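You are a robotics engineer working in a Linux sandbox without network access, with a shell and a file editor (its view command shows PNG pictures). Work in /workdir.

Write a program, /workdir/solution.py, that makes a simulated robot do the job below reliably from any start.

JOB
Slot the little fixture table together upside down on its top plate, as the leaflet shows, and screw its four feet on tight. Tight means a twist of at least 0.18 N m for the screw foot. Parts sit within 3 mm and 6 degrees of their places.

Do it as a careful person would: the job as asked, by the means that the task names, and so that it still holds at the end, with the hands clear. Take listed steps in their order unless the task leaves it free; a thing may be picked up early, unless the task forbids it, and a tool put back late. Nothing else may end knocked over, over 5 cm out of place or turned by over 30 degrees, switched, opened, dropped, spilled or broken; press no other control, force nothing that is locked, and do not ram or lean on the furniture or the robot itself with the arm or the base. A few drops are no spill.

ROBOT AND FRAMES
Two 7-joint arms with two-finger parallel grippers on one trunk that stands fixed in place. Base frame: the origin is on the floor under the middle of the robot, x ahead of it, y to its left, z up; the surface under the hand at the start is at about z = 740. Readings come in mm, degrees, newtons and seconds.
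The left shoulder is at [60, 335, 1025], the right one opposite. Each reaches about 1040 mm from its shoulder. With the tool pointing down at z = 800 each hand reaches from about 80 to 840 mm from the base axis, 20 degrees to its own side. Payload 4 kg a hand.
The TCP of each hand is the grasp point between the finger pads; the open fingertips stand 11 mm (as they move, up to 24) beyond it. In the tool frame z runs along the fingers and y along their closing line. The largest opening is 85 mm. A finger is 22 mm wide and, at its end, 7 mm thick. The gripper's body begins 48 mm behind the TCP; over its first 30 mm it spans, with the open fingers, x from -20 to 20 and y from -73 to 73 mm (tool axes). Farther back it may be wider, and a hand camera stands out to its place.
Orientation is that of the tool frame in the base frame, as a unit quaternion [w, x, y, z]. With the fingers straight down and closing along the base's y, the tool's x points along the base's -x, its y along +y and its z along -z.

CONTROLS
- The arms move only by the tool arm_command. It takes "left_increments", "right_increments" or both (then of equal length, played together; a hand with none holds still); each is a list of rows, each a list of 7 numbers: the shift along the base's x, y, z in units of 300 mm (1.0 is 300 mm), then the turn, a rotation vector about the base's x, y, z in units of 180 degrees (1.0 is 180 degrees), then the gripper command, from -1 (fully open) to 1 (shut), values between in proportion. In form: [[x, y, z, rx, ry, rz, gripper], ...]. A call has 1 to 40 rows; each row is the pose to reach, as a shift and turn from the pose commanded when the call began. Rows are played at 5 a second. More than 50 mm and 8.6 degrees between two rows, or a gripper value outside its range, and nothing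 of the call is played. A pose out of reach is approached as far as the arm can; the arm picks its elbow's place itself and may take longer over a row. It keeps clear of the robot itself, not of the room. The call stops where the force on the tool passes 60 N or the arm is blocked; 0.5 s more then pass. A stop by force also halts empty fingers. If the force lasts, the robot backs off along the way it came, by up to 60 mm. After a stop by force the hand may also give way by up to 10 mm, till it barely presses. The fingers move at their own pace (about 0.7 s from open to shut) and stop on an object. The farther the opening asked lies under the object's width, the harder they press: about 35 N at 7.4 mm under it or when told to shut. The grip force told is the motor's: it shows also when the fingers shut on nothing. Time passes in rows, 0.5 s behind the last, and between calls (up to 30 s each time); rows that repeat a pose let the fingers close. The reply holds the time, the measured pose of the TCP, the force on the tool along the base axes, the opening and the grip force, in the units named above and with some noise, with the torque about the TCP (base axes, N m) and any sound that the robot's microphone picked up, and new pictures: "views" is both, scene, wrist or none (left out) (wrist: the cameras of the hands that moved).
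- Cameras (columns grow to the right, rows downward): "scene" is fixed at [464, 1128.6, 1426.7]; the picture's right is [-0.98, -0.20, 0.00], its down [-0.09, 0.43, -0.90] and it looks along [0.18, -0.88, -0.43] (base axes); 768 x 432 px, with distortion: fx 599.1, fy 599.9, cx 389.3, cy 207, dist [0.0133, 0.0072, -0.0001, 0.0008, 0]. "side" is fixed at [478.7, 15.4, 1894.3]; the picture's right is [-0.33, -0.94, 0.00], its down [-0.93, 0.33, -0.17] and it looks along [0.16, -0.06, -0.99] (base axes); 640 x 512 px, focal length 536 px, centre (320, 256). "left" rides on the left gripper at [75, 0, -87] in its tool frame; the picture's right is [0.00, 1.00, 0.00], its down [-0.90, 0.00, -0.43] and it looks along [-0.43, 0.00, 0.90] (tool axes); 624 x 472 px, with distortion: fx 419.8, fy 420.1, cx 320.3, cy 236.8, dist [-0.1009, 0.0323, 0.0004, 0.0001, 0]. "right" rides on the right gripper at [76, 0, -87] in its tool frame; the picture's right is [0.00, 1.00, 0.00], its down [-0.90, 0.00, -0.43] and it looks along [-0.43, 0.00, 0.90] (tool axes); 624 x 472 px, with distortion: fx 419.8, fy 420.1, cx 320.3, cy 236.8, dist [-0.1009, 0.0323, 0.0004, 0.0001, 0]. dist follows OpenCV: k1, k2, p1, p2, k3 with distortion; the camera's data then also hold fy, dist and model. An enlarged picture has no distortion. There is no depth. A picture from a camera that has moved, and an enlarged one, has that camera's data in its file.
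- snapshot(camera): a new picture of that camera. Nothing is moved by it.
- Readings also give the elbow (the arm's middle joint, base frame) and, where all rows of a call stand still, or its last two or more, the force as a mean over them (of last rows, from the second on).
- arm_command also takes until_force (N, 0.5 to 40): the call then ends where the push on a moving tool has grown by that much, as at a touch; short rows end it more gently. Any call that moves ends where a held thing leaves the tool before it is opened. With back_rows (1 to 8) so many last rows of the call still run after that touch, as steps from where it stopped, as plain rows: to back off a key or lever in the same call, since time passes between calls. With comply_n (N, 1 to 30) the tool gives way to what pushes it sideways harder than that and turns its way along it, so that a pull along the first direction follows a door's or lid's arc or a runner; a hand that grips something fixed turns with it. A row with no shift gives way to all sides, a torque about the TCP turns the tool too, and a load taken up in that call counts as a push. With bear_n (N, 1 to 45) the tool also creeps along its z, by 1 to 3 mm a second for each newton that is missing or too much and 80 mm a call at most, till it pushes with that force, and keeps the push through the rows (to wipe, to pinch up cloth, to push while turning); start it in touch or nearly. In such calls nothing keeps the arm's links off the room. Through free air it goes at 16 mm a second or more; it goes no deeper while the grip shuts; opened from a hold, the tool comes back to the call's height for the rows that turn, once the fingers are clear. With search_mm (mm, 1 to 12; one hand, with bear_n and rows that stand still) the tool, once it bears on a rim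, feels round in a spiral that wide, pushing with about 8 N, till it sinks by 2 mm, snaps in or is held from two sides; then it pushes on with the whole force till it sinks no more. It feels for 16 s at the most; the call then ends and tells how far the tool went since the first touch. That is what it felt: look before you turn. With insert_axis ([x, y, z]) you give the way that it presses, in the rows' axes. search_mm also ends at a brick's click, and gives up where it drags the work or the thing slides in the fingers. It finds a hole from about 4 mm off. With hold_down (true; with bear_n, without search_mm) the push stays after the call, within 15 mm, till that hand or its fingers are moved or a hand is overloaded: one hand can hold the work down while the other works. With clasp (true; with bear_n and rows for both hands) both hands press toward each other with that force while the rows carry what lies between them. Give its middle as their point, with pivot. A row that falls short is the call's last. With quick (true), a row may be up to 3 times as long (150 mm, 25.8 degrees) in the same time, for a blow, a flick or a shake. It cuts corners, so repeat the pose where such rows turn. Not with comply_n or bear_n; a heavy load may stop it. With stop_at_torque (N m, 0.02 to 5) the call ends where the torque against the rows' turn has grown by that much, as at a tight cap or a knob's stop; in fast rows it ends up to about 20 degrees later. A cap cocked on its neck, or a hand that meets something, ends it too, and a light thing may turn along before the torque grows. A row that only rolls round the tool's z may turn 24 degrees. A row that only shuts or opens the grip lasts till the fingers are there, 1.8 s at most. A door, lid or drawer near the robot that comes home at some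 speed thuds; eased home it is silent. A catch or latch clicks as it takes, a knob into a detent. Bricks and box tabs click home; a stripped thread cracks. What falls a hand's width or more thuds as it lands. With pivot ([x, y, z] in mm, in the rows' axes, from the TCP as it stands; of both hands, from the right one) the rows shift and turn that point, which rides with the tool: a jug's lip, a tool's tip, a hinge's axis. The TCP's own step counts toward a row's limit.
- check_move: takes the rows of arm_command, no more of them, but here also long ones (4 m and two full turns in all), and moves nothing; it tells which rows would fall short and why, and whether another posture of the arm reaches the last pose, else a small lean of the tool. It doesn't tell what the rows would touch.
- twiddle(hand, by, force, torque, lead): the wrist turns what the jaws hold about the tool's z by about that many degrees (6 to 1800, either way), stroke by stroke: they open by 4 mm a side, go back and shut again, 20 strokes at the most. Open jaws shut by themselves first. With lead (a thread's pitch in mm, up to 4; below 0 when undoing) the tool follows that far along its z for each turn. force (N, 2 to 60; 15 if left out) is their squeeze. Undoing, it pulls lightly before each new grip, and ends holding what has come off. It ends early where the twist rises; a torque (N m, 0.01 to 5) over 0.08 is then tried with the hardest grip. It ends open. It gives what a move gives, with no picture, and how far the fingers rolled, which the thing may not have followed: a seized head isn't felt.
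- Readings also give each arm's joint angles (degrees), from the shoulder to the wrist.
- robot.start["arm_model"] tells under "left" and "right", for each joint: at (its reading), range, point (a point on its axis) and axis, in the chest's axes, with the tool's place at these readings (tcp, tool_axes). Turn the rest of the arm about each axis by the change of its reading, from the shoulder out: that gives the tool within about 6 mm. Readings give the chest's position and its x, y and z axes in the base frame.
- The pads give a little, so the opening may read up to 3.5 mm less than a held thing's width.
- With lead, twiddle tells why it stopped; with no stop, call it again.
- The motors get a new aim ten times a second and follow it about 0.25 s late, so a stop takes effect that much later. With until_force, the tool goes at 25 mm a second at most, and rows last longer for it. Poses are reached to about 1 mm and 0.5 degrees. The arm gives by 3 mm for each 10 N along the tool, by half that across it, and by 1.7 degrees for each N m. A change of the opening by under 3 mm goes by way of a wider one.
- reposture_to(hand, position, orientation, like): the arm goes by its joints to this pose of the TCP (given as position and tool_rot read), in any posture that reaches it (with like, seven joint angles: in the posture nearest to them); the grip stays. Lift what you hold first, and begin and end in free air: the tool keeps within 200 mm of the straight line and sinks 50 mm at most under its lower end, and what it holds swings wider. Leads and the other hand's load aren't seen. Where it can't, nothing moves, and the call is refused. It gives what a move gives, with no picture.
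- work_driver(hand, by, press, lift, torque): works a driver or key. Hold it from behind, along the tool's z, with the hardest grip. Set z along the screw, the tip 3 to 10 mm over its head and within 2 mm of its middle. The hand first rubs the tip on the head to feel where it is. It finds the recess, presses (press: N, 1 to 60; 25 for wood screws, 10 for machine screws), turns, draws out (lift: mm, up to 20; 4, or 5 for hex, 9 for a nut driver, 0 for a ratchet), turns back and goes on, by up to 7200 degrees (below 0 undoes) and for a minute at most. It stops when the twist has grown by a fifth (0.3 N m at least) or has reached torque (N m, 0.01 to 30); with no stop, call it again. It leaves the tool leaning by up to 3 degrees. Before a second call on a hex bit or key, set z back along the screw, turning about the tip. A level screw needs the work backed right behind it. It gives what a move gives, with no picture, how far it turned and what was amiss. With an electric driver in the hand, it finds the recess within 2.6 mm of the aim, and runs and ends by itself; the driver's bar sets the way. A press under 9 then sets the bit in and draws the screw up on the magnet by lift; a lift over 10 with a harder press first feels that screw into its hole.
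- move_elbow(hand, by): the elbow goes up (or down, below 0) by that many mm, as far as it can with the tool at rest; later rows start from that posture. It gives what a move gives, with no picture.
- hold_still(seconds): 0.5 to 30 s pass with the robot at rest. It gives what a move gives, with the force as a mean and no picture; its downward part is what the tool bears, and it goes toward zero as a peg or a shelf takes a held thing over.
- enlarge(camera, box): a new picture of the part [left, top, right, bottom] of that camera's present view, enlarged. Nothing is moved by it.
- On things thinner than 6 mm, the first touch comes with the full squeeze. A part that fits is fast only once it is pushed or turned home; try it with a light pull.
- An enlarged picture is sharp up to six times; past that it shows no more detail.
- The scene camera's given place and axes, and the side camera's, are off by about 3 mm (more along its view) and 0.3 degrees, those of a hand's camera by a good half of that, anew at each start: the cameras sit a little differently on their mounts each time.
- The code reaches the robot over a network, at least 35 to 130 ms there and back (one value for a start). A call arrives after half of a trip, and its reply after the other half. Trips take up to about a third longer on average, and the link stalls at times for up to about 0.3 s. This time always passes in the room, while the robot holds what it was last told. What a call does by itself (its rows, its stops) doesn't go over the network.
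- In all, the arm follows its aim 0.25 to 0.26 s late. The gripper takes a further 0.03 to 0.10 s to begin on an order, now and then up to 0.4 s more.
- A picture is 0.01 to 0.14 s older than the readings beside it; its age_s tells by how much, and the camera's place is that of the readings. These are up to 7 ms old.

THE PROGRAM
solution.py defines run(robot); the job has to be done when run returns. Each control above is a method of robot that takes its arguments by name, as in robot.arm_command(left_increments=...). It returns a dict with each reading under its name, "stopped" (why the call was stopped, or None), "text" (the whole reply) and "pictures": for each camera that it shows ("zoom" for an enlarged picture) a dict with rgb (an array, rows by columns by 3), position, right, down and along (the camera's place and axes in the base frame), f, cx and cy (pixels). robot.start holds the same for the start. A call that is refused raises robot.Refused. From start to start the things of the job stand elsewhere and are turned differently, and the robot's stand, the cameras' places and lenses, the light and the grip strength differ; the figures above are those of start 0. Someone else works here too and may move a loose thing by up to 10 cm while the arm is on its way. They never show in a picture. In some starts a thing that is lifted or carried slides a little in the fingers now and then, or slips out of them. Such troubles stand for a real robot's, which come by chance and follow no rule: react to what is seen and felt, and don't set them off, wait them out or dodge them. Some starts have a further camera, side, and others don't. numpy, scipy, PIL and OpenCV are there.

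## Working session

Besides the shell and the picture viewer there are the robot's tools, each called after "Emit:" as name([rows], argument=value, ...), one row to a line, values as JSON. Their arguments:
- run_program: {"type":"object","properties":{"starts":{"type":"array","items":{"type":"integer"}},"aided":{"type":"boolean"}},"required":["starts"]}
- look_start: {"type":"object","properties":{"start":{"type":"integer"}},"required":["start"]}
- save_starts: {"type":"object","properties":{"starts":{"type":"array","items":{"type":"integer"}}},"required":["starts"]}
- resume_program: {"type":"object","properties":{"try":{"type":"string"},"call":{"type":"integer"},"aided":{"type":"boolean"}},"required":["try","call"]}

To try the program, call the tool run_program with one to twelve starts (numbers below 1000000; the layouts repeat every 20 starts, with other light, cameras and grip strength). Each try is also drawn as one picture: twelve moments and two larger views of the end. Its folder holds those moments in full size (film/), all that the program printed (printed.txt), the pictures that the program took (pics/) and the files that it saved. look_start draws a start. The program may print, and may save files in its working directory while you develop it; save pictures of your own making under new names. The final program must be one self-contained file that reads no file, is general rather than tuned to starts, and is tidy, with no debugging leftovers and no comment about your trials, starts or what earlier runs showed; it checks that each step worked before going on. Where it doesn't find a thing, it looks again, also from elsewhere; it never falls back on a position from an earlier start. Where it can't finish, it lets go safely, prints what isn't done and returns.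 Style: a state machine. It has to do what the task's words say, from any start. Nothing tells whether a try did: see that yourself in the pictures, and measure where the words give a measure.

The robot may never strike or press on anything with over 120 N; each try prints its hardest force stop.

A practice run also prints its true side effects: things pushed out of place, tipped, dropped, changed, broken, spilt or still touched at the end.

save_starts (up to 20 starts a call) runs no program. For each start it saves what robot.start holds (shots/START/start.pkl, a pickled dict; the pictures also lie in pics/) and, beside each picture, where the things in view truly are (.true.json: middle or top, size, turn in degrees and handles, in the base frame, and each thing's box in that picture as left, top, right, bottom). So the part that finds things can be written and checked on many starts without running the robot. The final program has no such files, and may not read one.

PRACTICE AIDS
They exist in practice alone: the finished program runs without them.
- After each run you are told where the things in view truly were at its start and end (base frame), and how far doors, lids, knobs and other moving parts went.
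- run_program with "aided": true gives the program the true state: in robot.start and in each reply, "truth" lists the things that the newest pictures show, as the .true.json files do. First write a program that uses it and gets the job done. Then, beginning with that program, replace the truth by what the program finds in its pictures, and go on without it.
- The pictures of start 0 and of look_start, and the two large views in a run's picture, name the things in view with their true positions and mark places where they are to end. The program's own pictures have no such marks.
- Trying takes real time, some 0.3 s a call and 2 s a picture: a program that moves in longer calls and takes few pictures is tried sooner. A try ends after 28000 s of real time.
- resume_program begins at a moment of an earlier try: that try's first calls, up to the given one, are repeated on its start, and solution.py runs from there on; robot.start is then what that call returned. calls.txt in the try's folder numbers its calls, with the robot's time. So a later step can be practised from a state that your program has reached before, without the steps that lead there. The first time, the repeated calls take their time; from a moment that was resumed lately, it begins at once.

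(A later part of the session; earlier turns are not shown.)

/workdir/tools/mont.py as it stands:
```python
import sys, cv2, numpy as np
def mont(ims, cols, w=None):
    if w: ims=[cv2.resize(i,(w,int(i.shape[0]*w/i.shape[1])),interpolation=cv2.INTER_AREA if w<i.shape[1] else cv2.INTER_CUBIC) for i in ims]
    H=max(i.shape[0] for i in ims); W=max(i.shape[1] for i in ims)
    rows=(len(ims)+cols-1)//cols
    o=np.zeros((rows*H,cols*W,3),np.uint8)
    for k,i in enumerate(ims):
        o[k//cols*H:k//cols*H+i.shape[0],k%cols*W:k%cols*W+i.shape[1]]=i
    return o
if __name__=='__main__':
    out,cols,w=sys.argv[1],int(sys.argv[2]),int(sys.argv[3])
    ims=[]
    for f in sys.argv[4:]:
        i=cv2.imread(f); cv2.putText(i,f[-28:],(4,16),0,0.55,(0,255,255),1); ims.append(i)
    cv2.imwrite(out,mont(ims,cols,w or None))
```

```bash
cd /workdir && cat src/50_plan.py src/55_moves.py
```

```text
# ---------------------------------------------------------------- the way of a part to its seat

STEEPEST_LEAN = 62.0
REGRASP_COST = 8.0
MEETINGS = np.array([shift(x, y, 950) @ turn(vector) for x in (600, 690) for y in (-140, 0, 140)
                     for vector in Rotation.random(500, random_state=0).as_rotvec(degrees=True)])

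# A part is taken by the arm with the grasp.  It then goes to the rest, or to the meeting where
# the other arm takes it with the second grasp, or else to its seat.
Transfer = namedtuple("Transfer", "arm grasp rest meeting second", defaults=(None, None, None))

# The arm presses its fingertips on a part at the tool's pose and draws it along by the shifts.
Drag = namedtuple("Drag", "arm tool shifts")


def cheapest(costs, count):
    """The indices of up to so many finite costs, from the lowest on."""
    order = np.argsort(costs, axis=None)[:min(count, np.isfinite(costs).sum())]
    return zip(*np.unravel_index(order, costs.shape))


def has_room(grasp, pose, obstacles):
    """Whether a hand can come, shut, open and go, where it holds a part at this pose."""
    tool = pose @ grasp.pose
    return clearance(hand_skin(grasp.opening, grasp.width), [tool, tool @ BACKED_OFF], obstacles, 1.0).min() > 0


def leaving_pose(grasp, rest):
    """Where a part is let go for its rest: a skewed hand meets the ground with a fingertip first."""
    return rest if grasp.square else raised(rest, 8)


def turns_of(shape, pose):
    return np.array([pose @ turn(Z, yaw) for yaw in range(0, 360, HANDLING[shape].period)])


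@lru_cache(maxsize=None)
def grasps_of(shape):
    """The grasps at which the part itself keeps clear of the hand's body."""
    grasps = HANDLING[shape].grasps
    gaps = clearance(halo(HAND_BODY, 10.0), [grasp.pose for grasp in grasps], [Thing(shape, UPRIGHT)])
    return list(itertools.compress(grasps, gaps > 0))


class Planner:
    """Finds how the arms bring one part to a seat, if need be by way of the bench or the other hand.

    A table of costs has a row for each arm and a column for each grasp.
    """

    def __init__(self, arms, bench, part, goals, keep_out, for_later):
        self.arms, self.bench, self.part, self.goals = arms, bench, part, goals
        self.keep_out, self.for_later = keep_out, for_later
        self.handling = HANDLING[part.shape]
        self.obstacles = bench.obstacles(part)
        self.grasps = grasps_of(part.shape)
        self.poses, _, _, self.costs, self.square, _ = map(np.array, zip(*self.grasps))

    def holding(self, pose, obstacles, lift=25.0, lean=STEEPEST_LEAN):
        """The costs of holding the part at this pose and lifting it from there."""
        tools = pose @ self.poses
        costs = np.array([np.maximum(arm.strain(tools), arm.strain(raised(tools, lift))) for arm in self.arms])
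        costs = np.where(angle_between(tools[:, :3, 2], -Z) < lean, costs, np.inf)
        for column in np.flatnonzero(np.isfinite(costs).any(axis=0) & bool(obstacles)):
            if not has_room(self.grasps[column], pose, obstacles):
                costs[:, column] = np.inf
        return costs

    @cached_property
    def picking(self):
        """The costs of picking the part up; a grasp like one that has failed costs more."""
        tools = self.part.pose @ self.poses
        failures = sum((length(tools[:, :3, 3] - failed[:3, 3]) < 20) * (angle_between(tools[:, :3, 2], failed[:3, 2]) < 15)
                       * (abs(tools[:, :3, 1] @ failed[:3, 1]) > 0.9) for failed in self.bench.mishaps)
        return self.holding(self.part.pose, self.obstacles) + self.costs + 2.0 * failures

    @cached_property
    def seating(self):
        obstacles = [] if self.for_later else self.obstacles
        return np.min([self.holding(pose, obstacles, self.handling.entry + HOVER, self.handling.lean)
                       for goal in self.goals for pose in turns_of(self.part.shape, goal)], axis=0)

    @cached_property
    def rests(self):
        """Free poses on the bench, and for each the tables of costs of taking and of leaving it there."""
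        poses, taking, leaving = [], [], []
        for free in self.bench.free_rests(self.part.shape, self.bench.things(self.part) + self.keep_out):
            near = np.min([length(free[:, :2, 3] - arm.shoulder[:2]) for arm in self.arms], axis=0) < 760
            free = np.random.default_rng(0).permutation(free[near])[:250 if poses else 1000]
            costs = np.full((len(free), 2, len(self.grasps)), np.inf, np.float32)
            for column, grasp in enumerate(self.grasps if len(free) else []):
                tools = leaving_pose(grasp, free) @ grasp.pose
                floor = carry(free[0], self.part.shape.skin())[:, 2].min()
                if (angle_between(tools[0, :3, 2], -Z) < STEEPEST_LEAN
                        and carry(tools[0], hand_skin(grasp.opening))[:, 2].min() > floor):
                    costs[:, :, column] = np.transpose([arm.strain(raised(tools, HOVER)) for arm in self.arms])
            tall = np.ptp(carry(free, self.part.shape.corners())[..., 2], axis=1) > 32
            poses.append(free)
            taking.append(np.where(self.square, costs + self.costs.astype(np.float32), np.float32(np.inf)))
            leaving.append(np.where(self.square | ~tall[:, None, None], costs, np.float32(np.inf)))
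        return [np.concatenate(each) for each in (poses, taking, leaving)]

    @cached_property
    def onward(self):
        """What it costs to get to the seat from each of the rests, and from each hold."""
        _, taking, leaving = self.rests
        from_hold = self.seating.astype(np.float32)
        for _ in range(3):
            from_rest = (taking + from_hold).min(axis=(1, 2)) + REGRASP_COST
            from_hold = np.minimum(from_hold, (leaving + from_rest[:, None, None]).min(axis=0, initial=np.inf))
        return from_rest, from_hold

    def outlook(self):
        """A rough cost of the part's whole way, by which to choose among parts."""
        return min((self.picking + self.seating).min(), self.picking.min() + 3 * REGRASP_COST)

    def direct(self, entry):
        for row, column in cheapest(entry + self.seating, 0 if self.for_later else 1):
            return Transfer(self.arms[row], self.grasps[column])
        return None

    def by_the_bench(self, entry, dead_end=np.inf):
        """The best transfer to a rest; one with no way on from it costs dead_end."""
        poses, taking, leaving = self.rests
        from_rest, from_hold = self.onward
        detours = length(poses[:, :3, 3] - self.part.middle) + length(poses[:, :3, 3] - self.goals[0][:3, 3])
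        arriving = leaving + entry.astype(np.float32)
        brinks = np.maximum(130 - self.bench.inland.ravel()[cell_of(poses[:, :3, 3])], 0)
        costs = arriving.min(axis=(1, 2)) + np.minimum(from_rest, dead_end) + detours / 400 + brinks / 30
        for number, in cheapest(costs, 300):
            (row, column), = cheapest(arriving[number], 1)
            ways_on = [self.grasps[later] for _, later in cheapest(taking[number] + from_hold, 3)]
            grasp, rest = self.grasps[column], poses[number]
            if has_room(grasp, leaving_pose(grasp, rest), self.obstacles) and (
                    not ways_on or any(has_room(way_on, rest, self.obstacles) for way_on in ways_on)):
                return Transfer(self.arms[row], grasp, rest)
        return None

    def by_the_other_hand(self, entry, onward):
        """The best transfer to the other hand, whose holds cost so much from there on."""
        for row, column in cheapest(entry, 60):
            giver, grasp = self.arms[row], self.grasps[column]
            hand = Thing(hand_shape(grasp.opening), grasp.pose)
            apart = angle_between(self.poses[:, :3, 2], grasp.pose[:3, 2])
            costs = np.where(self.square & (apart > 80), onward[1 - row] + self.costs - apart / 60, np.inf)
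            for later, in cheapest(costs, 40):
                second = self.grasps[later]
                if not has_room(second, UPRIGHT, [hand]):
                    continue
                strains = sum(arm.strain(MEETINGS @ (hold.pose @ back)) for back in (UPRIGHT, BACKED_OFF)
                              for arm, hold in ((giver, grasp), (giver.other, second)))
                for number, in cheapest(strains, 20):
                    if all(has_room(hold, raised(MEETINGS[number], -40), self.obstacles) for hold in (grasp, second)):
                        if clearance(self.part.shape.skin(), MEETINGS[number], self.obstacles)[0] > 25:
                            return Transfer(giver, grasp, None, MEETINGS[number], second)
        return None

    def transfer(self, entry):
        """The first transfer on the part's way, from holds that cost so much to come by; or None."""
        if np.isinf(entry).all():
            return None
        return (self.direct(entry) or self.by_the_bench(entry) or self.by_the_other_hand(entry, self.onward[1])
                or self.by_the_bench(entry, 10 * REGRASP_COST))

    def way_out(self, entry):
        """The first transfer toward any rest at all, if need be one where a rib stands on its edge; or None."""
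        standing = self.anew()
        standing.handling = self.handling._replace(rests=[UPRIGHT])
        return (self.by_the_bench(entry, 10 * REGRASP_COST) or standing.by_the_bench(entry, 10 * REGRASP_COST)
                or self.by_the_other_hand(entry, self.rests[2].min(axis=0, initial=np.inf)))

    def hindrances(self):
        """The small loose parts that stand in the way of the best grasp which nothing else hinders."""
        small = [thing for thing in self.obstacles if thing.shape in (LEG, BAR, FOOT)]
        costs = self.holding(self.part.pose, [thing for thing in self.obstacles if thing not in small]) + self.costs
        return [thing for _, column in cheapest(costs, 1) for thing in small
                if not has_room(self.grasps[column], self.part.pose, [thing])]

    def ways_into_the_open(self):
        """Ways to slide the part along; first those that end where a hand can take it, in the most room."""
        part, inland, heights = self.part, self.bench.inland, relief(self.bench.things(self.part))
        efforts = sliding_efforts(part, heights, inland > np.clip(inland.take(cell_of(part.middle)) - 1, 0, 85))
        room = CELL * ndimage.distance_transform_edt(heights < carry(part.pose, part.shape.skin())[:, 2].min() + 4)
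        farness = np.min([length(MAP[..., :2] - arm.shoulder[:2]) for arm in self.arms], axis=0)
        costs = np.where(efforts > 14, efforts / 30 - np.minimum(room, 65) + np.maximum(farness - 740, 0) / 4, np.inf)
        cells = [cell for cell, in cheapest(costs.ravel(), costs.size)]
        ways = [way_to(cell, efforts) for cell in cells[::len(cells) // 24 + 1]]
        yield from (way for way in ways if np.isfinite(self.holding(shift(*way[-1]) @ part.pose, self.obstacles)).any())
        yield from (way for way in ways if length(way[-1]) > 25)

    def drag(self):
        """How to draw a part that no hand can take into the open; or None."""
        skin = carry(self.part.pose, self.part.shape.skin(4.0))
        spots = carry(self.part.pose, np.outer((0, -0.4, 0.4), self.part.shape.high * X))
        for shifts in self.ways_into_the_open():
            for x, y, _ in spots:
                top = shift(x, y, skin[length(skin[:, :2] - [x, y]) < 8, 2].max())
                tools = np.array([top @ press.pose for press in PRESSES])
                stations = np.array([shift(*by) @ tools for by in (HOVER * Z, shifts[0], *shifts[::-4])])
                strains = np.array([arm.strain(stations).max(axis=0) for arm in self.arms])
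                for row, column in cheapest(strains + [press.cost for press in PRESSES], 100):
                    if clearance(hand_skin(NEARLY_SHUT), stations[:, column], self.obstacles, 1.0).min() > 0:
                        return Drag(self.arms[row], tools[column], shifts)
        return None

    def anew(self):
        """The same planner, with its costs yet to be worked out."""
        return Planner(self.arms, self.bench, self.part, self.goals, self.keep_out, self.for_later)

    def hold_of(self, arm):
        """The table of costs for the part as this arm holds it."""
        return np.where([[each is arm and grasp is arm.grasp for grasp in self.grasps] for each in self.arms],
                        0.0, np.inf)


# ---------------------------------------------------------------- moving and looking over the bench

TRAVEL_LEVELS = (0, 850, 890, 930, 980, 1040, 1100)
SWEEP = ((600, 520, 3), (590, 310, 3), (620, 100, 3), (820, 100, 18), (820, 310, 18), (820, 520, 18))
ROUND = ((110, 0, 330), (35, 35, 230), (-35, 12, 330), (-110, 35, 270))
SIGHTS = np.array([turn(Z, way) @ turn(Y, lean) @ turn(Z, roll - way) for lean in (2, 12, 24, 35, 46)
                   for way in range(0, 360, 30) for roll in range(0, 360, 20)])
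SIDE_SIGHTS = np.array([[turn(Z, way) @ turn(Y, lean) @ turn(Z, roll) for roll in range(0, 360, 20)]
                        for lean in (52, 60, 68) for way in range(0, 360, 12)])
EASY_JOINTS = np.array([-38.0, 12.0, -14.0, 96.0, 3.0, 73.0, 24.0])


class Mover:
    """Takes the hands round the things on the bench and round each other."""

    def __init__(self, arms, bench):
        self.arms = arms
        self.bench = bench
        self.sweeps = 0

    def obstacles(self, arm):
        return self.bench.obstacles() + list(filter(None, [arm.other.hand, arm.other.forearm, arm.other.load]))

    @staticmethod
    def clear_way(arm, goal, obstacles):
        """Stations of the lowest way to the goal that keeps off the obstacles, or None."""
        skin = arm.skin()
        ends = clearance(skin, [arm.aim, goal], obstacles)
        for margin, detour, level in itertools.product((22, 8), ([], [arm.rest]), TRAVEL_LEVELS):
            up, over = (arm.within_reach(raised(pose, max(0, level - pose[2, 3]))) for pose in (arm.aim, goal))
            stations = [up, *detour, over, goal]
            poses = np.array([arm.within_reach(pose) for pose in arm.route(stations, 20.0)])
            away = length(poses[:, None, :3, 3] - [arm.aim[:3, 3], goal[:3, 3]])
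            wanted = np.minimum((ends - 3 + 0.2 * away).min(axis=1), margin)
            bends = arm.posture(np.array([arm.aim, *poses]))[1]
            if bends.min() >= min(margin, *bends[[0, -1]] - 3) and np.all(clearance(skin, poses, obstacles) > wanted):
                return stations
        return None

    def follow_way(self, arm, goal):
        """Go a clear way to the goal, piece by piece with the elbow up; tells whether the hand got there."""
        way = self.clear_way(arm, goal, self.obstacles(arm))
        if way is None:
            return False
        poses = arm.route([*map(arm.within_reach, arm.route(way, 30.0 if arm.held else 44.0)), goal, goal])
        for piece in np.array_split(poses, len(poses) // 12 + 1):
            arm.raise_elbow()
            if not arm.can_play(piece):
                return False
            arm.play(piece)
        arm.trim(0.5)
        return True

    def try_travel(self, arm, goal, opening=None, other_stays=False):
        """Take the hand and its load to the goal, if it can be done; an empty other hand makes room."""
        other_yields = not (other_stays or arm.other.held)
        if opening is not None:
            arm.opening = opening
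        if other_yields:
            way = self.clear_way(arm, goal, self.bench.obstacles()) or [goal]
            if clearance(arm.skin(), arm.route(way), [arm.other.hand, arm.other.forearm], 60.0).min() < 40:
                self.park(arm.other)
        if not arm.twisted or length(step_between(arm.aim, goal)) < 100:
            if self.follow_way(arm, goal) or other_yields and self.park(arm.other) and self.follow_way(arm, goal):
                return True
        self.unwind(arm)
        if self.follow_way(arm, goal):
            return True
        arm.dead_ends.append(goal)
        return False

    def travel(self, arm, goal, opening=None):
        if not self.try_travel(arm, goal, opening):
            raise Setback(f"the {arm.name} hand has no clear way")

    def unwind(self, arm):
        """Bring the arm back to an easy posture, high over the bench and by its joints in short steps."""
        arm.raise_elbow()
        arm.lift(max(0, TRAVEL_LEVELS[-2] - arm.aim[2, 3]))
        change = EASY_JOINTS - arm.joints
        shares = np.linspace(0, 1, 3 * int(abs(change).max() / 60 + 1) + 1)[:, None]
        ways = [arm.joints + change * shares ** np.repeat(lags, (4, 3)) for lags in ((1, 1), (0.5, 2), (2, 0.5))]
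        gaps = [clearance(arm.skin(), list(map(arm.pose_at, way[1:])), self.obstacles(arm), 60.0).min() for way in ways]
        if max(gaps) > 15:
            for joints in ways[np.argmax(gaps)][3::3]:
                arm.reposture(joints)

    def park(self, arm):
        """Take the hand to its place of rest; tells whether it is there."""
        return length(step_between(arm.aim, arm.rest)) < 10 or self.try_travel(arm, arm.rest, other_stays=True)

    def take_viewpoint(self, arm, poses, costs, obstacles, other_stays=False):
        """Take the open hand to the cheapest of the poses that it can get to; tells whether there is one."""
        for _ in range(4):
            viewpoint = next((poses[index] for index in cheapest(costs + arm.strain(poses), 400)
                              if clearance(hand_skin(WIDEST), poses[index], obstacles)[0] > 25), None)
            if viewpoint is not None and self.try_travel(arm, viewpoint, WIDEST, other_stays):
                return True
        return False

    def sweep(self):
        """Pictures of the whole bench from above, from somewhat other places each time."""
        pictures, offset = [], [-50 * np.sin(2 * self.sweeps), 90 * np.sin(1.3 * self.sweeps), 0]
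        self.sweeps += 1
        for arm in self.arms:
            for x, y, lean in SWEEP:
                target = np.add([x, y * arm.side, BENCH_HEIGHT], offset)
                if self.try_travel(arm, arm.within_reach(arm.sighting(target, 440, turn(Y, -lean))), WIDEST):
                    pictures.append(arm.picture())
        return pictures

    def look(self, arm, target, views=ROUND):
        """Pictures of the target, from views given as (the wrist's roll, lean, distance)."""
        pictures = []
        for roll, lean, distance in views:
            poses = arm.sighting(target, distance, SIGHTS)
            costs = abs(arm.posture(poses)[2] - roll) / 10 + abs(angle_between(SIGHTS[:, :3, 2], Z) - lean) / 5
            if self.take_viewpoint(arm, poses, costs, self.bench.obstacles()):
                pictures.append(arm.picture())
        return pictures

    def nearer_arm(self, point):
        return min(self.arms, key=lambda arm: length(point - arm.shoulder))

    def watch(self, worker, part, keep_out=()):
        """Bring the other hand's camera to where it sees, from the side, the part at the worker's hand."""
        watcher, ways = worker.other, SIDE_SIGHTS[:, 0, :3, 2]
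        poses = watcher.sighting(part.middle, 280, SIDE_SIGHTS)
        edges, screens = carry(part.pose, part.shape.edges[::7, 0]), [worker.hand, *self.bench.things()]
        hidden = [np.any([thing.hides(part.middle + 280 * way, edges) for thing in screens], axis=0).mean()
                  if way[1] * watcher.side > 0.2 else np.inf for way in ways]
        if part.shape is FOOT:
            insight = length(np.cross(ways, unit(carry(worker.pose, worker.mount[:3, 3]) - part.middle)))
        else:
            insight = abs(ways @ worker.pose[:3, 1])
        costs = 10 * np.array(hidden) - 8 * np.minimum(insight, 0.65)
        costs = costs[:, None] + length(poses[..., :3, 3] - watcher.aim[:3, 3]) / 300
        if not self.take_viewpoint(watcher, poses, costs, self.obstacles(watcher) + list(keep_out), True):
            raise Setback(f"the {part.shape.name} cannot be seen from the side")
```

```bash
cd /workdir && n=$(grep -n "#1690 " runs/029_start64/log.txt | head -1 | cut -d: -f1); sed -n "$((n-32)),$((n+60))p" runs/029_start64/log.txt | grep -v picture | sed -E 's/ J \[[^]]*\] s-?[0-9]+//; s/ real.*//; s/ +/ /g; s/stopped in row [0-9]+ \(\w+ hand\)//' | cut -c1-150; cat tools/lib.py
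```

```text
import pickle,sys,os,glob,json,time,types
W='/workdir/'
for f in sorted(glob.glob(W+'src/*.py')): exec(compile(open(f).read(),f,'exec'))
np.set_printoptions(suppress=True, precision=2, linewidth=200)
sys.path.insert(0,W+'tools')
from mont import mont
SH={s.name:s for s in (LONG_RIB,CROSS_RIB,LEG,BAR,FOOT,LONG_RACK,CROSS_RACK,LEAFLET)}
def rundir(n): return glob.glob(W+'runs/%03d_*'%n)[0] if isinstance(n,int) else W+'runs/%03d_start%d'%n if isinstance(n,tuple) else n
def meta(n):
    out=[]
    with open(rundir(n)+'/meta.pkl','rb') as f:
        while True:
            try: out.append(pickle.load(f))
            except Exception: break
    return out
def pp(T): return '[%.1f %.1f %.1f y%.1f z%s]'%(*T[:3,3],heading(T),np.round(T[:3,2],2).tolist())
def drawn(pic,things,others=(),scale=1,colour=(0,0,255)):
    im=cv2.resize(pic.rgb[:,:,::-1],None,fx=scale,fy=scale,interpolation=cv2.INTER_CUBIC)
    for t in things:
        e=pic.edges_shown(t,[o for o in [*things,*others] if o is not t])
        for u in pic.project(carry(t.pose,e[:,0])): cv2.circle(im,tuple(np.rint((u+.5)*scale-.5).astype(int)),0 if scale==1 else 1,colour,-1)
    return im
def show(ims,cols=2,w=None): cv2.imwrite(W+'v/a.png',mont(ims,cols,w))
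def bench_of(w):
    b=Bench(); t=lambda L:[Thing(SH[n],p) for n,p in L]
    b.plate,b.filled,b.fixtures,b.loose,b.loads=w['plate'],w['filled'],t(w['fixtures']),t(w['loose']),t(w['loads']); return b
def pics(n,only=None):
    "pictures; mount and wood are those of the last picture loaded of each arm"
    out={}; arms={s:types.SimpleNamespace(name=s,mount=None,wood=WOOD_RGB) for s in ('left','right')}
    arms['left'].other,arms['right'].other=arms['right'],arms['left']
    for kind,k,d in meta(n):
        if kind=='pic' and (only is None or k in only):
            a=arms[d['arm']]; (a.width,a.pose),(w,p)=d['hands']; a.other.hand=Thing(hand_shape(w),p); a.mount=inverse(a.pose)@d['pose']; a.wood=d.get('wood',WOOD_RGB)
            d['rgb']=cv2.imread(rundir(n)+'/p%d.jpg'%k)[:,:,::-1].copy()
            p=out[k]=Picture(d,a); p.n=k; p.truth=d.get('truth')
            if 'world' in d: p.bench=bench_of(d['world'])
    return out
PAL=np.array([[80,0,80],[90,140,190],[60,160,40],[0,0,220],[0,0,0],[130,130,130],[255,255,255],[180,255,255]],np.uint8)
def truth(start): return json.load(open(W+'shots/%d/pics/000_scene.true.json'%(start%20)))['things']
def fake_arms(run):
    "arms good for planning"
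    rd=next(d for k,n,d in meta(run) if k=='call'); rig=types.SimpleNamespace(readings=rd); arms=[]
    for name,side in (('left',1),('right',-1)):
        a=Arm.__new__(Arm); a.rig,a.name,a.side=rig,name,side; a.shoulder=np.array([60,335.*side,1025])+np.array(rd['chest position'])-[0,0,1025]; a.held=None; arms.append(a)
    rig.arms=tuple(arms); return rig.arms
def tool_at(rd,h):
    T=shift(*rd[h+'_position']); T[:3,:3]=Rotation.from_quat(np.roll(rd[h+'_tool_rot'],-1)).as_matrix(); return Tsed: invalid option -- '3'
Usage: sed [OPTION]... {script-only-if-no-other-script} [input-file]...

  -n, --quiet, --silent
                 suppress automatic printing of pattern space
      --debug
                 annotate program execution
  -e script, --expression=script
                 add the script to the commands to be executed
  -f script-file, --file=script-file
                 add the contents of script-file to the commands to be executed
  --follow-symlinks
                 follow symlinks when processing in place
  -i[SUFFIX], --in-place[=SUFFIX]
                 edit files in place (makes backup if SUFFIX supplied)
  -l N, --line-length=N
                 specify the desired line-wrap length for the 'l' command
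  --posix
                 disable all GNU extensions.
  -E, -r, --regexp-extended
                 use extended regular expressions in the script
                 (for portability use POSIX -E).
  -s, --separate
                 consider files as separate rather than as a single,
                 continuous long stream.
      --sandbox
                 operate in sandbox mode (disable e/r/w commands).
  -u, --unbuffered
                 load minimal amounts of data from the input files and flush
                 the output buffers more often
  -z, --null-data
                 separate lines by NUL characters
      --help     display this help and exit
      --version  output version information and exit

If no -e, --expression, -f, or --file option is given, then the first
non-option argument is taken as the sed script to interpret.  All
remaining arguments are names of input files; if no input files are
specified, then the standard input is read.

GNU sed home page: <https://www.gnu.org/software/sed/>.
General help using GNU software: <https://www.gnu.org/gethelp/>.
```

```bash
cd /workdir && cat src/40_bench.py
```

```text
# ---------------------------------------------------------------- what lies on the bench

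CELL = 4.0
MAP_X, MAP_Y = np.arange(380, 1120, CELL), np.arange(-780, 781, CELL)
MAP = np.stack(np.meshgrid(MAP_X, MAP_Y, [BENCH_HEIGHT], indexing="ij"), axis=-1)[:, :, 0]
SURE, PLAIN = 0.45, 0.66
SINKS = (0, 16, 100)
MISPLACEMENTS = grid_of_steps(np.diag([8, 8, 9, 0, 0, 0.5])[[0, 1, 2, 5]], (17, 17, 5, 3))


def cell_of(points):
    """The index of each point's cell in a flattened map."""
    rows, columns = np.moveaxis(np.rint((points[..., :2] - MAP[0, 0, :2]) / CELL).astype(np.int32), -1, 0)
    return np.clip(rows, 0, len(MAP_X) - 1) * len(MAP_Y) + np.clip(columns, 0, len(MAP_Y) - 1)


def cell_steps(offsets):
    """By how much each offset changes the index in a flattened map."""
    return np.trunc(offsets[:, :2] / CELL).astype(np.int32) @ [len(MAP_Y), 1]


def relief(things):
    """A map of how high the things stand."""
    heights = np.full(MAP.shape[:2], BENCH_HEIGHT, np.float32)
    for thing in things:
        points = carry(thing.pose, thing.shape.skin(0.7 * CELL))
        np.maximum.at(heights.ravel(), cell_of(points), points[:, 2].astype(np.float32))
    return heights


def sliding_efforts(part, heights, ground):
    """A map of the effort to slide the part's middle to each cell: the way's length, and more where it rubs."""
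    shape, start, tolls = part.shape, cell_of(part.middle), np.where(ground, 0, np.inf)
    for inset, toll in ((2, CELL), (10, np.inf)):
        steps, meets = cell_steps(carry(part.pose, shape.core(8.0, inset)) - part.middle), False
        for step, point in zip(steps, carry(part.pose, shape.skin(8.0))):
            under = np.roll(heights, -step)
            meets = meets | (under > max(point[2] + 3, under.take(start) + 1))
        tolls[meets] += toll
    efforts, strides = np.full(tolls.shape, np.inf), CELL * np.hypot(*np.mgrid[-1:2, -1:2])
    efforts.put(start, 0)
    for _ in range(70):
        efforts = np.minimum(efforts, ndimage.grey_erosion(efforts, structure=-strides) + tolls)
    return efforts


def way_to(cell, efforts):
    """The shifts along the way of least effort to the cell."""
    cells, around = [cell], np.add.outer(len(MAP_Y) * np.arange(-1, 2), np.arange(-1, 2)).ravel()
    while efforts.take(cells[0]) > 0:
        cells.insert(0, min(cells[0] + around, key=efforts.take))
    return MAP.reshape(-1, 3)[cells] - MAP.reshape(-1, 3)[cells[0]]


def resting_poses(shape, cells, heights):
    """For each way of lying: the poses at which the shape comes to rest with its middle over the cells."""
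    for turns in shape.ways_to_lie:
        lows = np.empty((len(turns), len(cells)), np.float32)
        probes = carry(turns, shape.core(12.0, 0 if shape is FOOT else 5))
        probes[..., 2] = carry(turns, shape.skin(12.0))[..., 2]
        for low, points in zip(lows, probes):
            points = points[np.argsort(points[:, 2])]
            steps, lowest = np.unique(cell_steps(points), return_index=True)
            low[:] = (heights.take(steps[:, None] + cells, mode="clip") - points[lowest, 2:]).max(axis=0)
        resting = turns.astype(np.float32)[lows.argmin(axis=0)]
        resting[:, :3, 3] = np.c_[MAP.reshape(-1, 3)[cells, :2], lows.min(axis=0)]
        yield resting[resting[:, 2, 3] < BENCH_HEIGHT + 125]


def judge(shape, pose, pictures, others, freedom=FREE):
    """Fit the shape; gives the pose and how well edges and colours bear it out.

    In a single view the colours count for little, since the parts shine and mirror the ground.
    """
    views = [picture for picture in pictures if picture.colour_at(carry(pose, shape.spine)).max() != HIDDEN]
    pose, support = fit(shape, pose, views or pictures, others, freedom, (4.0, 3.0, 2.0, 1.2, 0.8))
    share = colour_share(pictures, carry(pose, shape.spine), shape.colours, -1)
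    return pose, support * min(1.0, share + (0.2 if len(pictures) > 1 else 0.8))


def judge_nearby(shape, pose, pictures, others, span):
    """Judge the shape at its best place within the span round the pose, at the same height and tilt."""
    spin = [1, 1, 1, 1, 1, shape is not FOOT or abs(pose[2, 2]) < 0.95]
    slid = slide_onto(shape, pose, pictures, others, flat_steps(span, 500 / max(shape.high[0], 50)) * spin)
    return max((judge(shape, guess, pictures, others, FLAT * spin) for guess in (pose, slid)), key=lambda each: each[1])


def polished(shape, pose, score, pictures, others):
    """The pose and its score, bettered if need be by fits from poses strewn round it."""
    for move in strewn(shape, 30, 3.0):
        if score < PLAIN + 0.06:
            pose, score = max((pose, score), judge(shape, pose @ move, pictures, others), key=lambda each: each[1])
    return pose, score


def levelled(shape, pose, score, pictures, others):
    """The pose squarely on the ground under it, unless the pictures speak for its tilt."""
    up = pose[:3, np.argmax(abs(pose[2, :3]))]
    up = up * np.sign(up[2])
    level = nudged(pose, np.r_[0, 0, 0, swing_between(up, Z)])
    ground = relief(others).ravel()[cell_of(pose[:3, 3])]
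    level = raised(level, ground - carry(level, shape.skin())[:, 2].min())
    level, level_score = judge_nearby(shape, level, pictures, others, 8.0)
    return level if level_score > score - 0.05 else pose


def hub_evidence(pose, pictures):
    """How much the pictures speak for a foot's bright hub on the side where this pose has it."""
    hub, knurl = carry(pose, FOOT.spine * 0.53 - 9 * Z), carry(pose, FOOT.spine)
    return sum(picture.brightness_at(hub) - picture.brightness_at(knurl) - 0.3 for picture in pictures
               if angle_between(picture.eye - pose[:3, 3], pose[:3, 2]) > 82 and picture.shows(hub).all())


def right_way_round(shape, pose, score, pictures, others):
    """The pose and its score, turned over where the pictures speak for that."""
    turned, turned_score = judge(shape, pose @ turn(X, 180), pictures, others)
    if shape is FOOT:
        better = hub_evidence(turned, pictures) > hub_evidence(pose, pictures)
    elif shape is BAR:
        better = turned[2, 2] > 0
    else:
        better = turned_score + 0.06 * turned[2, 2] > score
    return (turned, turned_score) if better else (pose, score)


def opacity(thing, sketches):
    """1 where the known edges behind the thing are hidden as they should be, less where they show through."""
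    through = np.concatenate([sketch.support[thing.hides(sketch.picture.eye, sketch.points)] for sketch in sketches])
    return min(1.0, 1 - 1.5 * np.sum(through - 0.35) / (len(through) + 40))


def steadiness(thing, others):
    """1 where the thing is borne up on all sides of its middle, less where it would fall."""
    points = carry(thing.pose, thing.shape.skin(4.0))
    props = [BENCH_TOP] + [other for other in others if other.shape is not LEAFLET]
    touching = points[np.min([prop.distance(points, 7.0) for prop in props], axis=0) < 6, :2].astype(np.float32)
    steady = len(touching) and cv2.pointPolygonTest(cv2.convexHull(touching), thing.middle[:2].tolist(), True) > -4
    return 1.0 if steady else 0.8


def likely_poses(shape, sketches, heights, area, count):
    """So many poses on the heights in the area of the map that edges and colours speak for."""
    pictures = [sketch.picture for sketch in sketches]
    tints, around = np.zeros((int(160 / CELL), area.size), np.float32), ndimage.binary_dilation(area, iterations=6)
    for level, tint in enumerate(tints):
        tint[around.ravel()] = colour_share(pictures, MAP[around] + level * CELL * Z, shape.colours)

    def tint_at(points):
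        levels = np.clip((points[..., 2] - BENCH_HEIGHT) / CELL + 0.5, 0, len(tints) - 1)
        return tints[levels.astype(np.int32), cell_of(points)]

    ground = np.dstack([MAP[..., :2], heights])
    coloured = np.any([tint_at(ground + lift * Z) > 0.7 for lift in range(3, 60, 7)], axis=0)
    cells = np.flatnonzero(area & ndimage.binary_dilation(coloured, iterations=3 if shape is FOOT else 1))
    ways = ((poses, tint_at(carry(poses, shape.spine)).mean(axis=1)) for poses in resting_poses(shape, cells, heights))
    poses, shares = map(np.concatenate, zip(*((poses[share > 0.55], share[share > 0.55]) for poses, share in ways)))
    poses = climbed(shape, best_poses(shape, poses, shares, sketches, 8 * count), sketches)
    shares = colour_share(pictures, carry(poses, shape.spine), shape.colours, -1)
    return best_poses(shape, poses, shares, sketches, count)


def search(shape, pictures, others, area, wanted, sink):
    """Up to so many things of this shape, lying anyhow in the area of the map and sunk so deep into thin things."""
    sketches = [Sketch(picture, others) for picture in pictures]
    heights = relief(others)
    heights = np.maximum(heights - sink, ndimage.grey_opening(heights, 11))
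    poses = likely_poses(shape, sketches, heights, area, 14 + 8 * wanted)

    def credit(thing):
        views = sum(picture.colour_at(thing.middle) != HIDDEN for picture in pictures)
        return (area.take(cell_of(thing.middle)) * min(1.0, 0.6 + 0.15 * views)
                * opacity(thing, sketches) * steadiness(thing, others))

    def best_apart(judged, count, least):
        things = [(Thing(shape, pose), score) for pose, score in judged]
        merits = [score * credit(thing) for thing, score in things]
        taken = []
        for merit, (thing, score) in sorted(zip(merits, things), key=lambda each: -each[0]):
            if len(taken) < count and merit > least and clearance(shape.spine, thing.pose, others + taken)[0] > -1:
                taken.append(thing)
                yield thing.pose, score, merit

    likely = best_apart([judge(shape, pose, pictures, others) for pose in poses], wanted + 2, 0.3)
    bettered = [polished(shape, pose, score, pictures, others) for pose, score, _ in likely]
    found = []
    for pose, score, merit in best_apart(bettered, wanted, SURE + 0.06):
        pose = levelled(shape, *right_way_round(shape, pose, score, pictures, others), pictures, others)
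        found.append(Thing(shape, pose, merit < PLAIN or angle_between(pose[:3, 2], Z) > 5))
    return found


def find_board(shape, pictures, others):
    """The likeliest pose of a flat board, from the patch that it makes on the wood, and its edges' support."""
    top = MAP - shape.low[2] * Z
    own, wood = (colour_share(pictures, top, colours).astype(np.float32) for colours in (shape.colours, [WOOD]))
    own[relief(others) > BENCH_HEIGHT] = -1
    ticks = np.arange(-54, 55) * CELL
    around = np.stack(np.meshgrid(ticks, ticks, [0], indexing="ij"), axis=-1)[:, :, 0]
    guesses = []
    for yaw in range(-90, 90, 2):
        out = (np.abs(carry(turn(Z, -yaw), around)) - shape.high)[..., :2].max(axis=-1)
        inside, brim, outside = (np.float32(zone / zone.sum())
                                 for zone in (out < 0, abs(out + 6) < 6, abs(out - 8) < 6))
        scores = sum(cv2.filter2D(share, -1, weights, borderType=cv2.BORDER_CONSTANT)
                     for share, weights in ((own, inside), (wood, 2 * outside - brim - inside)))
        guesses.append((scores.max(), shift(*top.reshape(-1, 3)[scores.argmax()]) @ turn(Z, yaw)))
    pose = slide_onto(shape, max(guesses, key=lambda guess: guess[0])[1], pictures, others, flat_steps(8, 3))
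    return fit(shape, pose, pictures, others, FLAT)


def find_leaflet(pictures, others):
    """The leaflet on its stand, or None."""
    white = colour_share(pictures, MAP + 8 * Z, LEAFLET.colours) > 0.5
    spots = MAP[ndimage.binary_dilation(white, iterations=2) & ~ndimage.binary_erosion(white, iterations=2)]
    poses = np.array([turn(Z, yaw) @ LEAFLET_LEAN for yaw in np.arange(-45, 45, 1.5)], np.float32)
    poses = np.repeat(poses[:, None], len(spots), axis=1)
    poses[..., :3, 3] += spots
    shares = np.array([colour_share(pictures, carry(way, LEAFLET.spine), LEAFLET.colours, -1) for way in poses])
    sketches = [Sketch(picture, []) for picture in pictures]
    poses = best_poses(LEAFLET, poses[shares > 0.6], shares[shares > 0.6], sketches, 4)
    judged = [judge(LEAFLET, pose, pictures, others, FLAT) for pose in poses]
    pose, score = max(judged, key=lambda each: each[1], default=(None, 0.0))
    return Thing(LEAFLET, pose) if score > 0.25 else None


def calibrate(arms, plate, pictures, others):
    """Shift the cameras' mounts so that the pictures agree better on the plate; gives the plate's pose.

    Unknown are the plate's pose, both mounts, and a small error in the tool's pose in each picture.
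    """
    mounts = [arm.mount for arm in arms]
    spreads = np.array([[10, 10, 0.3, 0.01, 0.01, 10]] + [[4, 4, 4, 0.5, 0.5, 0.5]] * 2
                       + [[0.3, 0.3, 0.3, 0.1, 0.1, 0.1]] * len(pictures))
    amounts = np.zeros(spreads.size)
    rows, gaps, weights = [], [], []
    for number, picture in enumerate(pictures):
        seen = slide_onto(PLATE, plate, [picture], others, MISPLACEMENTS)
        seen, support = fit(PLATE, seen, [picture], others, FREE, (2.0, 1.5, 1.0, 1.0))
        levers, offsets, strengths = picture.nearest_edges(Thing(PLATE, seen), others, 1.0)
        row = np.zeros((len(levers), *spreads.shape))
        row[:, 0] = levers
        for unknown, pivot, axes in ((1 + arms.index(picture.arm), picture.eye, picture.tool[:3, :3]),
                                     (3 + number, picture.tool[:3, 3], np.eye(3))):
            swing = levers[:, 3:] + np.radians(np.cross(seen[:3, 3] - pivot, levers[:, :3]))
            row[:, unknown] = -np.c_[levers[:, :3] @ axes, swing @ axes]
        rows.append((row * spreads).reshape(len(levers), spreads.size))
        gaps.append(offsets + levers @ step_between(plate, seen))
        weights.append(strengths * np.clip(4 * support - 2, 0, 1))
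    for reach in (8.0, 2.0):
        amounts = settle(*map(np.concatenate, (rows, gaps, weights)), amounts, reach)
    steps = amounts.reshape(spreads.shape) * spreads
    for arm, mount, step in zip(arms, mounts, steps[1:]):
        arm.mount = nudged(mount, step)
    return nudged(plate, steps[0])


def wood_colour(pictures):
    """The colour in which these pictures of one camera show the bench's wood."""
    rgb = np.concatenate([picture.rgb[::6, ::6].reshape(-1, 3) for picture in pictures]) + np.float32(1)
    red, green, blue = np.log(rgb).T
    warm = (red - blue > 0.22) & (abs(red - green - 0.2) < 0.25) & (green - blue > 0.15)
    return np.median(rgb[warm], axis=0) if warm.any() else WOOD_RGB


def find_racks(pictures, others):
    """The two racks, told apart by their sizes and turned so that their combs lie where the pictures show steel."""
    def board(shape, *taken):
        pose, support = find_board(shape, pictures, [*others, *taken])
        combs = skin_of(shape.blocks[1:3], 10.0)
        pose = max(pose, pose @ turn(Z, 180), key=lambda way: colour_share(pictures, carry(way, combs), STEEL, -1))
        return Thing(shape, pose), support

    first = board(CROSS_RACK)
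    pairs = [(cross, board(LONG_RACK, cross[0])) for cross in (first, board(CROSS_RACK, first[0]))]
    return [rack for rack, support in max(pairs, key=lambda pair: pair[0][1] + pair[1][1]) if support > 0.2]


def span_of(things, front, back, aside):
    """The part of the map that the things span together, with these margins."""
    corners = np.concatenate([carry(thing.pose, thing.shape.corners()) for thing in things])[:, :2]
    low, high = corners.min(axis=0) - [front, aside], corners.max(axis=0) + [back, aside]
    return np.all((MAP[..., :2] > low) & (MAP[..., :2] < high), axis=-1)


def hull_of(area):
    """The area of the map with its bays filled."""
    area = area.astype(np.uint8)
    return cv2.fillConvexPoly(area, cv2.convexHull(cv2.findNonZero(area)), 1) > 0


def rise(part, goal):
    """By how much the part's highest end stands over its place at the goal."""
    return np.max((carry(part.pose, part.shape.spine) - carry(goal, part.shape.spine))[:, 2])


class Bench:
    """What is known to lie where."""

    def __init__(self):
        self.plate = None
        self.filled = frozenset()
        self.fixtures = []
        self.loose = []
        self.mishaps = []
        self.misses = Counter()
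        self.inland = None

    @property
    def table(self):
        return Thing(table_shape(self.filled), self.plate)

    def things(self, without=None):
        table = [] if self.plate is None else [self.table]
        return table + self.fixtures + [part for part in self.loose if part is not without]

    def obstacles(self, without=None):
        return [BENCH_TOP, *self.things(without)]

    def open_seats(self, shape=None):
        return [number for number, seat in enumerate(SEATS)
                if number not in self.filled and shape in (None, seat.shape)]

    def missing(self, shape):
        return len(self.open_seats(shape)) - sum(part.shape is shape for part in self.loose)

    def follow_table(self, pictures, others=(), guesses=()):
        """Find the table where it was, or else near one of the guesses; tells whether it is there."""
        shape, others = self.table.shape, [*self.loose, *others]
        fits = [fit(shape, self.plate, pictures, others, FLAT)]
        if fits[0][1] < 0.7:
            fits += [fit(shape, slide_onto(shape, guess, pictures, others, flat_steps(9, 4)), pictures, others, FLAT)
                     for guess in (self.plate, *guesses)]
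        pose, support = max(fits, key=lambda each: each[1])
        if support > SURE:
            self.plate = pose
        return support > SURE

    def follow_part(self, part, pictures, span=12.0):
        """Find a loose part near where it should be; tells whether it is there."""
        pose, score = judge_nearby(part.shape, part.pose, pictures, self.things(part), span)
        if score > SURE:
            part.pose = pose
        return score > SURE

    def look_into(self, number, pictures):
        """The part that the pictures would have in this seat, how high it stands over its place, and its support."""
        shape, goal = SEATS[number].shape, self.plate @ SEATS[number].pose
        others = [Thing(table_shape(self.filled - {number}), self.plate), *self.loose]
        pose = slide_onto(shape, goal, pictures, others, np.outer(np.arange(-2, 9, 0.5), np.eye(6)[2]))
        pose, support = fit(shape, pose, pictures, others, in_axes(goal, [0.3, 0.3, 5, 0.3, 5, 0.1]))
        return Thing(shape, pose), rise(Thing(shape, pose), goal), support

    def is_seated(self, number, pictures, tolerance=2.5):
        """Whether the pictures show a part well down in this seat."""
        _, height, support = self.look_into(number, pictures)
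        return support > SURE and height < tolerance

    def review_seats(self, pictures):
        """Strike off long ribs that have been knocked out, and note parts that have fallen into open seats."""
        if all(SEATS[number].shape is LONG_RIB for number in self.filled):
            self.filled = frozenset(number for number in self.filled if self.is_seated(number, pictures, 7.0))
        for number in self.open_seats() and self.open_seats(SEATS[self.open_seats()[0]].shape):
            part, _, support = self.look_into(number, pictures)
            if support > PLAIN:
                self.loose.append(part)

    def take_stock(self, pictures):
        """Find the racks, the leaflet and all parts that are not in their seats."""
        guesses, self.loose, self.fixtures = [part for part in self.loose if not part.doubtful], [], []
        self.fixtures += find_racks(pictures, self.things())
        guesses += [Thing(shape, rack.pose @ pose) for rack in self.fixtures for shape, pose in RACKED[rack.shape]]
        boards = self.things()
        leaflets = list(filter(None, [find_leaflet(pictures, boards)]))
        self.fixtures += leaflets
        for part in guesses:
            if (self.missing(part.shape) and self.follow_part(part, pictures, 5.0)
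                    and clearance(part.shape.spine, part.pose, self.loose)[0] > 0):
                self.loose.append(part)
        covered = (colour_share(pictures, MAP, [WOOD]) > 0.4) | (relief(self.things()) > BENCH_HEIGHT)
        covered = ndimage.binary_fill_holes(ndimage.binary_closing(covered, iterations=8))
        self.inland = CELL * ndimage.distance_transform_edt(covered & span_of(boards, 125, 260, 220))
        area = ndimage.binary_dilation(hull_of(self.inland > 8), iterations=2) & (relief(leaflets) == BENCH_HEIGHT)
        for shape in filter(self.missing, HANDLING):
            sink = SINKS[self.misses[shape] % len(SINKS)]
            self.loose += search(shape, pictures, self.things(), area, self.missing(shape), sink)
            self.misses[shape] += self.missing(shape) > 0

    def free_rests(self, shape, obstacles):
        """For each way of setting the part down: the poses on even ground with room round them."""
        ground = self.inland > 25
        heights = np.where(ground, relief(obstacles), 0)
        low, high = ndimage.minimum_filter(heights, 7), ndimage.maximum_filter(heights, 7)
        cells = cell_of(MAP[::4, ::4][ground[::4, ::4]])
        for rest in HANDLING[shape].rests:
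            bottom, top = np.percentile(carry(rest, shape.skin())[:, 2], [0, 100])
            around = ndimage.maximum_filter(heights, 2 * int((28 + 0.4 * (top - bottom)) / CELL) + 1)
            poses = []
            for yaw in range(0, 360, 15):
                way = turn(Z, yaw) @ rest
                under = cells + np.unique(cell_steps(carry(way, shape.skin(12.0))))[:, None]
                floor = low.take(under, mode="clip").min(axis=0)
                free = ((abs(floor - BENCH_HEIGHT) < 15) & (high.take(under, mode="clip").max(axis=0) < floor + 1)
                        & (around.take(under, mode="clip").max(axis=0) < floor + 21))
                spots = np.c_[MAP.reshape(-1, 3)[cells[free], :2], floor[free] - bottom]
                poses += [shift(*spot) @ way for spot in spots]
            yield np.reshape(poses, (-1, 4, 4))
```

```bash
cd /workdir && f=runs/029_start64/log.txt; n=$(grep -n "#1698 " $f | head -1 | cut -d: -f1); sed -n "$((n-42)),$((n+50))p" $f | grep -v picture | sed -E 's/ J \[[^]]*\] s-?[0-9]+//; s/ real.*//; s/ +/ /g; s/stopped in row [0-9]+ \(\w+ hand\)//' | cut -c1-150
```

```text
STATE fetch #1657 seat 18 t2485
 #1659 r t2489 n=7 [ 668.3 -337.5 870.9] F [ 0 0 -1] Tz -0.02 w 51.8
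 #1661 r t2491 n=6 [ 715.2 -444.4 817.4] F [0 0 1] Tz 0.05 w 51.8
 part screw foot True 0.64 0.70 [ 0.2 -5.3 -0. -0. 0. -0. ]
STATE choose #1662 seat 18 t2491
 PLAN screw foot [718.0 -490.1 750.0 y154] right grasp [0.0 0.0 16.6 y120 t180>120] c0.0 seat
STATE fetch #1662 seat 18 t2491
 #1664 r t2494 n=10 [ 714.4 -461. 817.7] F [ 0 1 -1] Tz 0.01 w 51.8
 #1666 r t2497 n=10 [ 715.8 -479.5 823.2] F [1 0 1] Tz 0.01 w 51.8
 #1668 r t2500 n=9 [ 715.8 -490.2 823.7] F [-1 0 1] Tz 0.03 w 51.8
 part screw foot True 0.64 0.64 [-0.6 4.1 -0. -0. 0. -0. ]
STATE choose #1669 seat 18 t2500
 PLAN screw foot [717.4 -486.0 750.0 y154] right grasp [0.0 0.0 21.6 y120 t180>120] c2.0 seat
STATE fetch #1669 seat 18 t2500
 #1671 r t2502 n=5 [ 716.6 -485.5 828.6] F [0 0 0] Tz -0.03 w 42.7
 part screw foot True 0.65 0.60 [-0.1 0.5 0. 0. 0. 0. ]
 #1673 r t2506 until_=9 n=14 [ 718.1 -485. 772.1] F [0 0 0] Tz 0.0 w 42.7
 #1674 r t2507 n=2 [ 717.8 -485.1 772.6] F [-1 -1 0] Tz 0.01 w 32.8
 #1675 r t2509 n=5 [ 717.7 -486.1 817.3] F [0 0 0] Tz 0.01 w 32.8
STATE deliver #1675 seat 18 t2509
STATE start_thread #1675 seat 18 t2509
 #1677 l t2512 n=10 [462.7 308.5 976. ] F [0 0 0] Tz 0.0 w 84.7
 #1679 l t2515 n=9 [399.8 499.5 997.8] F [0 0 0] Tz 0.0 w 84.7
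 #1681 r t2518 n=10 [ 691.5 -374.8 929.8] F [ 0 0 -1] Tz -0.01 w 32.8
 #1683 r t2520 n=10 [ 646.9 -191.4 930.7] F [ 0 -1 -1] Tz 0.01 w 32.8
 #1685 r t2523 n=10 [605.3 -5.6 930.4] F [ 0 0 -1] Tz 0.02 w 32.8
 #1687 r t2526 n=10 [578.5 105.1 897.1] F [ 0 0 -1] Tz -0.01 w 32.8
 #1689 l t2529 n=10 [473.6 356.4 987.5] F [0 0 1] Tz -0.01 w 84.7
 #1691 l t2531 n=10 [531.1 242.5 978.4] F [1 0 0] Tz 0.01 w 84.7
 table True 0.78 [641.3 -10.6 746.0 y-0] [-0. -1. -0.]
 hold 0.51 0.52 0.52 [ 1.2 -0. -1.6 -0. -0. -0. ]
 #1694 r t2534 until_=9 n=5 [577.8 103.4 880.8] F [ 0 0 -1] Tz -0.03 w 32.8
 table True 0.82 [641.4 -10.0 746.0 y-0] [0.1 0.6 0.1]
 hold 0.55 0.58 0.58 [ 2. -0.1 -1.1 -0. -0. -0. ]
 #1697 r t2535 until_=9 n=2 [579.7 104.1 880.2] F [1 1 0] Tz 0.02 w 32.8
 table True 0.82 [641.1 -9.9 746.0 y0] [-0.3 0.1 0.1]
 hold 0.58 0.58 0.59 [ 0. -0. -0.3 -0. 0. 0. ]
 #1700 r t2538 until_=5 n=8 [578.4 103.5 873.5] F [-2 1 0] Tz -0.02 w 32.8 : touch
 #1701 r t2542 stop_a=0.15 n=11 [575.7 106.1 873.5] F [ 0 -2 4] Tz 0.05 w 32.8
 hold 0.57 0.67 [-6.2 0. -1. 0. -0. 0. ]
 #1704 r t2543 n=3 [573.5 107.6 889.3] F [0 0 0] Tz 0.0 w 32.8
 #1706 l t2546 n=10 [456.9 387.2 992. ] F [-1 0 0] Tz 0.01 w 84.7
 #1708 l t2549 n=10 [ 399.8 500.5 1001.7] F [ 1 1 -1] Tz -0.04 w 84.7
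 #1709 r t2551 by=300 [573.5 107.6 889.5] F [0 0 0] Tz -0.03 w 32.8
 #1711 r t2554 n=11 [574.3 107.4 889.4] F [ 0 0 -1] Tz 0.0 w 32.8
 #1713 r t2557 n=11 [574.4 106.7 891.9] F [1 0 0] Tz -0.01 w 32.8
 #1715 r t2560 n=10 [574. 106.9 892.8] F [0 0 0] Tz 0.0 w 32.8
 #1717 l t2562 n=10 [472.8 355.2 987.2] F [0 0 1] Tz -0.01 w 84.7
 #1719 l t2565 n=10 [528.8 242.7 978.6] F [0 0 1] Tz 0.04 w 84.7
 table True 0.82 [641.8 -9.7 746.0 y0] [0.8 0.2 0. ]
 hold 0.58 0.61 0.61 [ 0.5 -0. -0.5 -0. 0. -0. ]
 #1722 r t2567 until_=9 n=4 [575.3 106.2 877.9] F [ 0 -1 -1] Tz 0.01 w 32.8
 table True 0.81 [641.4 -10.3 746.0 y0] [-0.4 -0.6 -0. ]
 hold 0.62 0.56 0.59 [ 0.6 -0. -0.5 -0. 0. 0. ]
 #1725 r t2569 until_=5 n=8 [575.4 105.3 874. ] F [ 0 0 -1] Tz -0.02 w 32.8 : touch
 #1726 r t2586 bear_n=5 search=3 n=2 [574.8 107.2 873.8] F [ 2 -1 4] Tz 0.01 w 32.8 the right tool went since the first touch: [0.1, 2.2, 0.0]
 #1727 r t2591 stop_a=0.15 n=11 [572. 103.9 872. ] F [-6 -1 8] Tz 0.0 w 32.8
 hold 0.67 0.66 [-0. -0. 0.1 -0. -0. 0. ]
 #1730 r t2592 n=3 [573.8 103.2 887.8] F [1 0 1] Tz -0.03 w 32.8
 #1732 l t2595 n=10 [456.9 387. 990.3] F [0 0 0] Tz -0.01 w 84.7
 #1734 l t2598 n=10 [400.5 500.1 999.5] F [ 0 0 -1] Tz 0.0 w 84.7
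 #1735 r t2600 by=300 [573.9 103.2 887.5] F [ 0 1 -1] Tz 0.01 w 32.8
 #1737 r t2603 n=11 [574.9 103.9 888.4] F [ 0 -1 0] Tz -0.01 w 32.8
 #1739 r t2606 n=11 [575. 104.8 890.7] F [0 0 0] Tz 0.01 w 32.8
 #1741 r t2608 n=10 [575.6 105.6 890.8] F [ 0 0 -1] Tz 0.0 w 32.8
 #1743 l t2611 n=10 [473.6 354.2 986.8] F [0 0 0] Tz 0.01 w 84.7
 #1745 l t2614 n=10 [530.3 242.2 975.6] F [-1 -2 -1] Tz 0.01 w 84.7
 table True 0.82 [641.4 -9.8 746.0 y-0] [-0. 0.5 -0.1]
 hold 0.57 0.65 0.61 [-0.1 -0. -0.3 0. 0. 0. ]
 #1748 r t2616 until_=9 n=4 [575. 106.4 876.5] F [-1 -1 -1] Tz -0.03 w 32.8
 table True 0.76 [641.8 -9.7 746.0 y0] [0.4 0.1 0.3]
 hold 0.64 0.64 0.61 [-0.1 -0. 0.2 -0. 0. -0. ]
```

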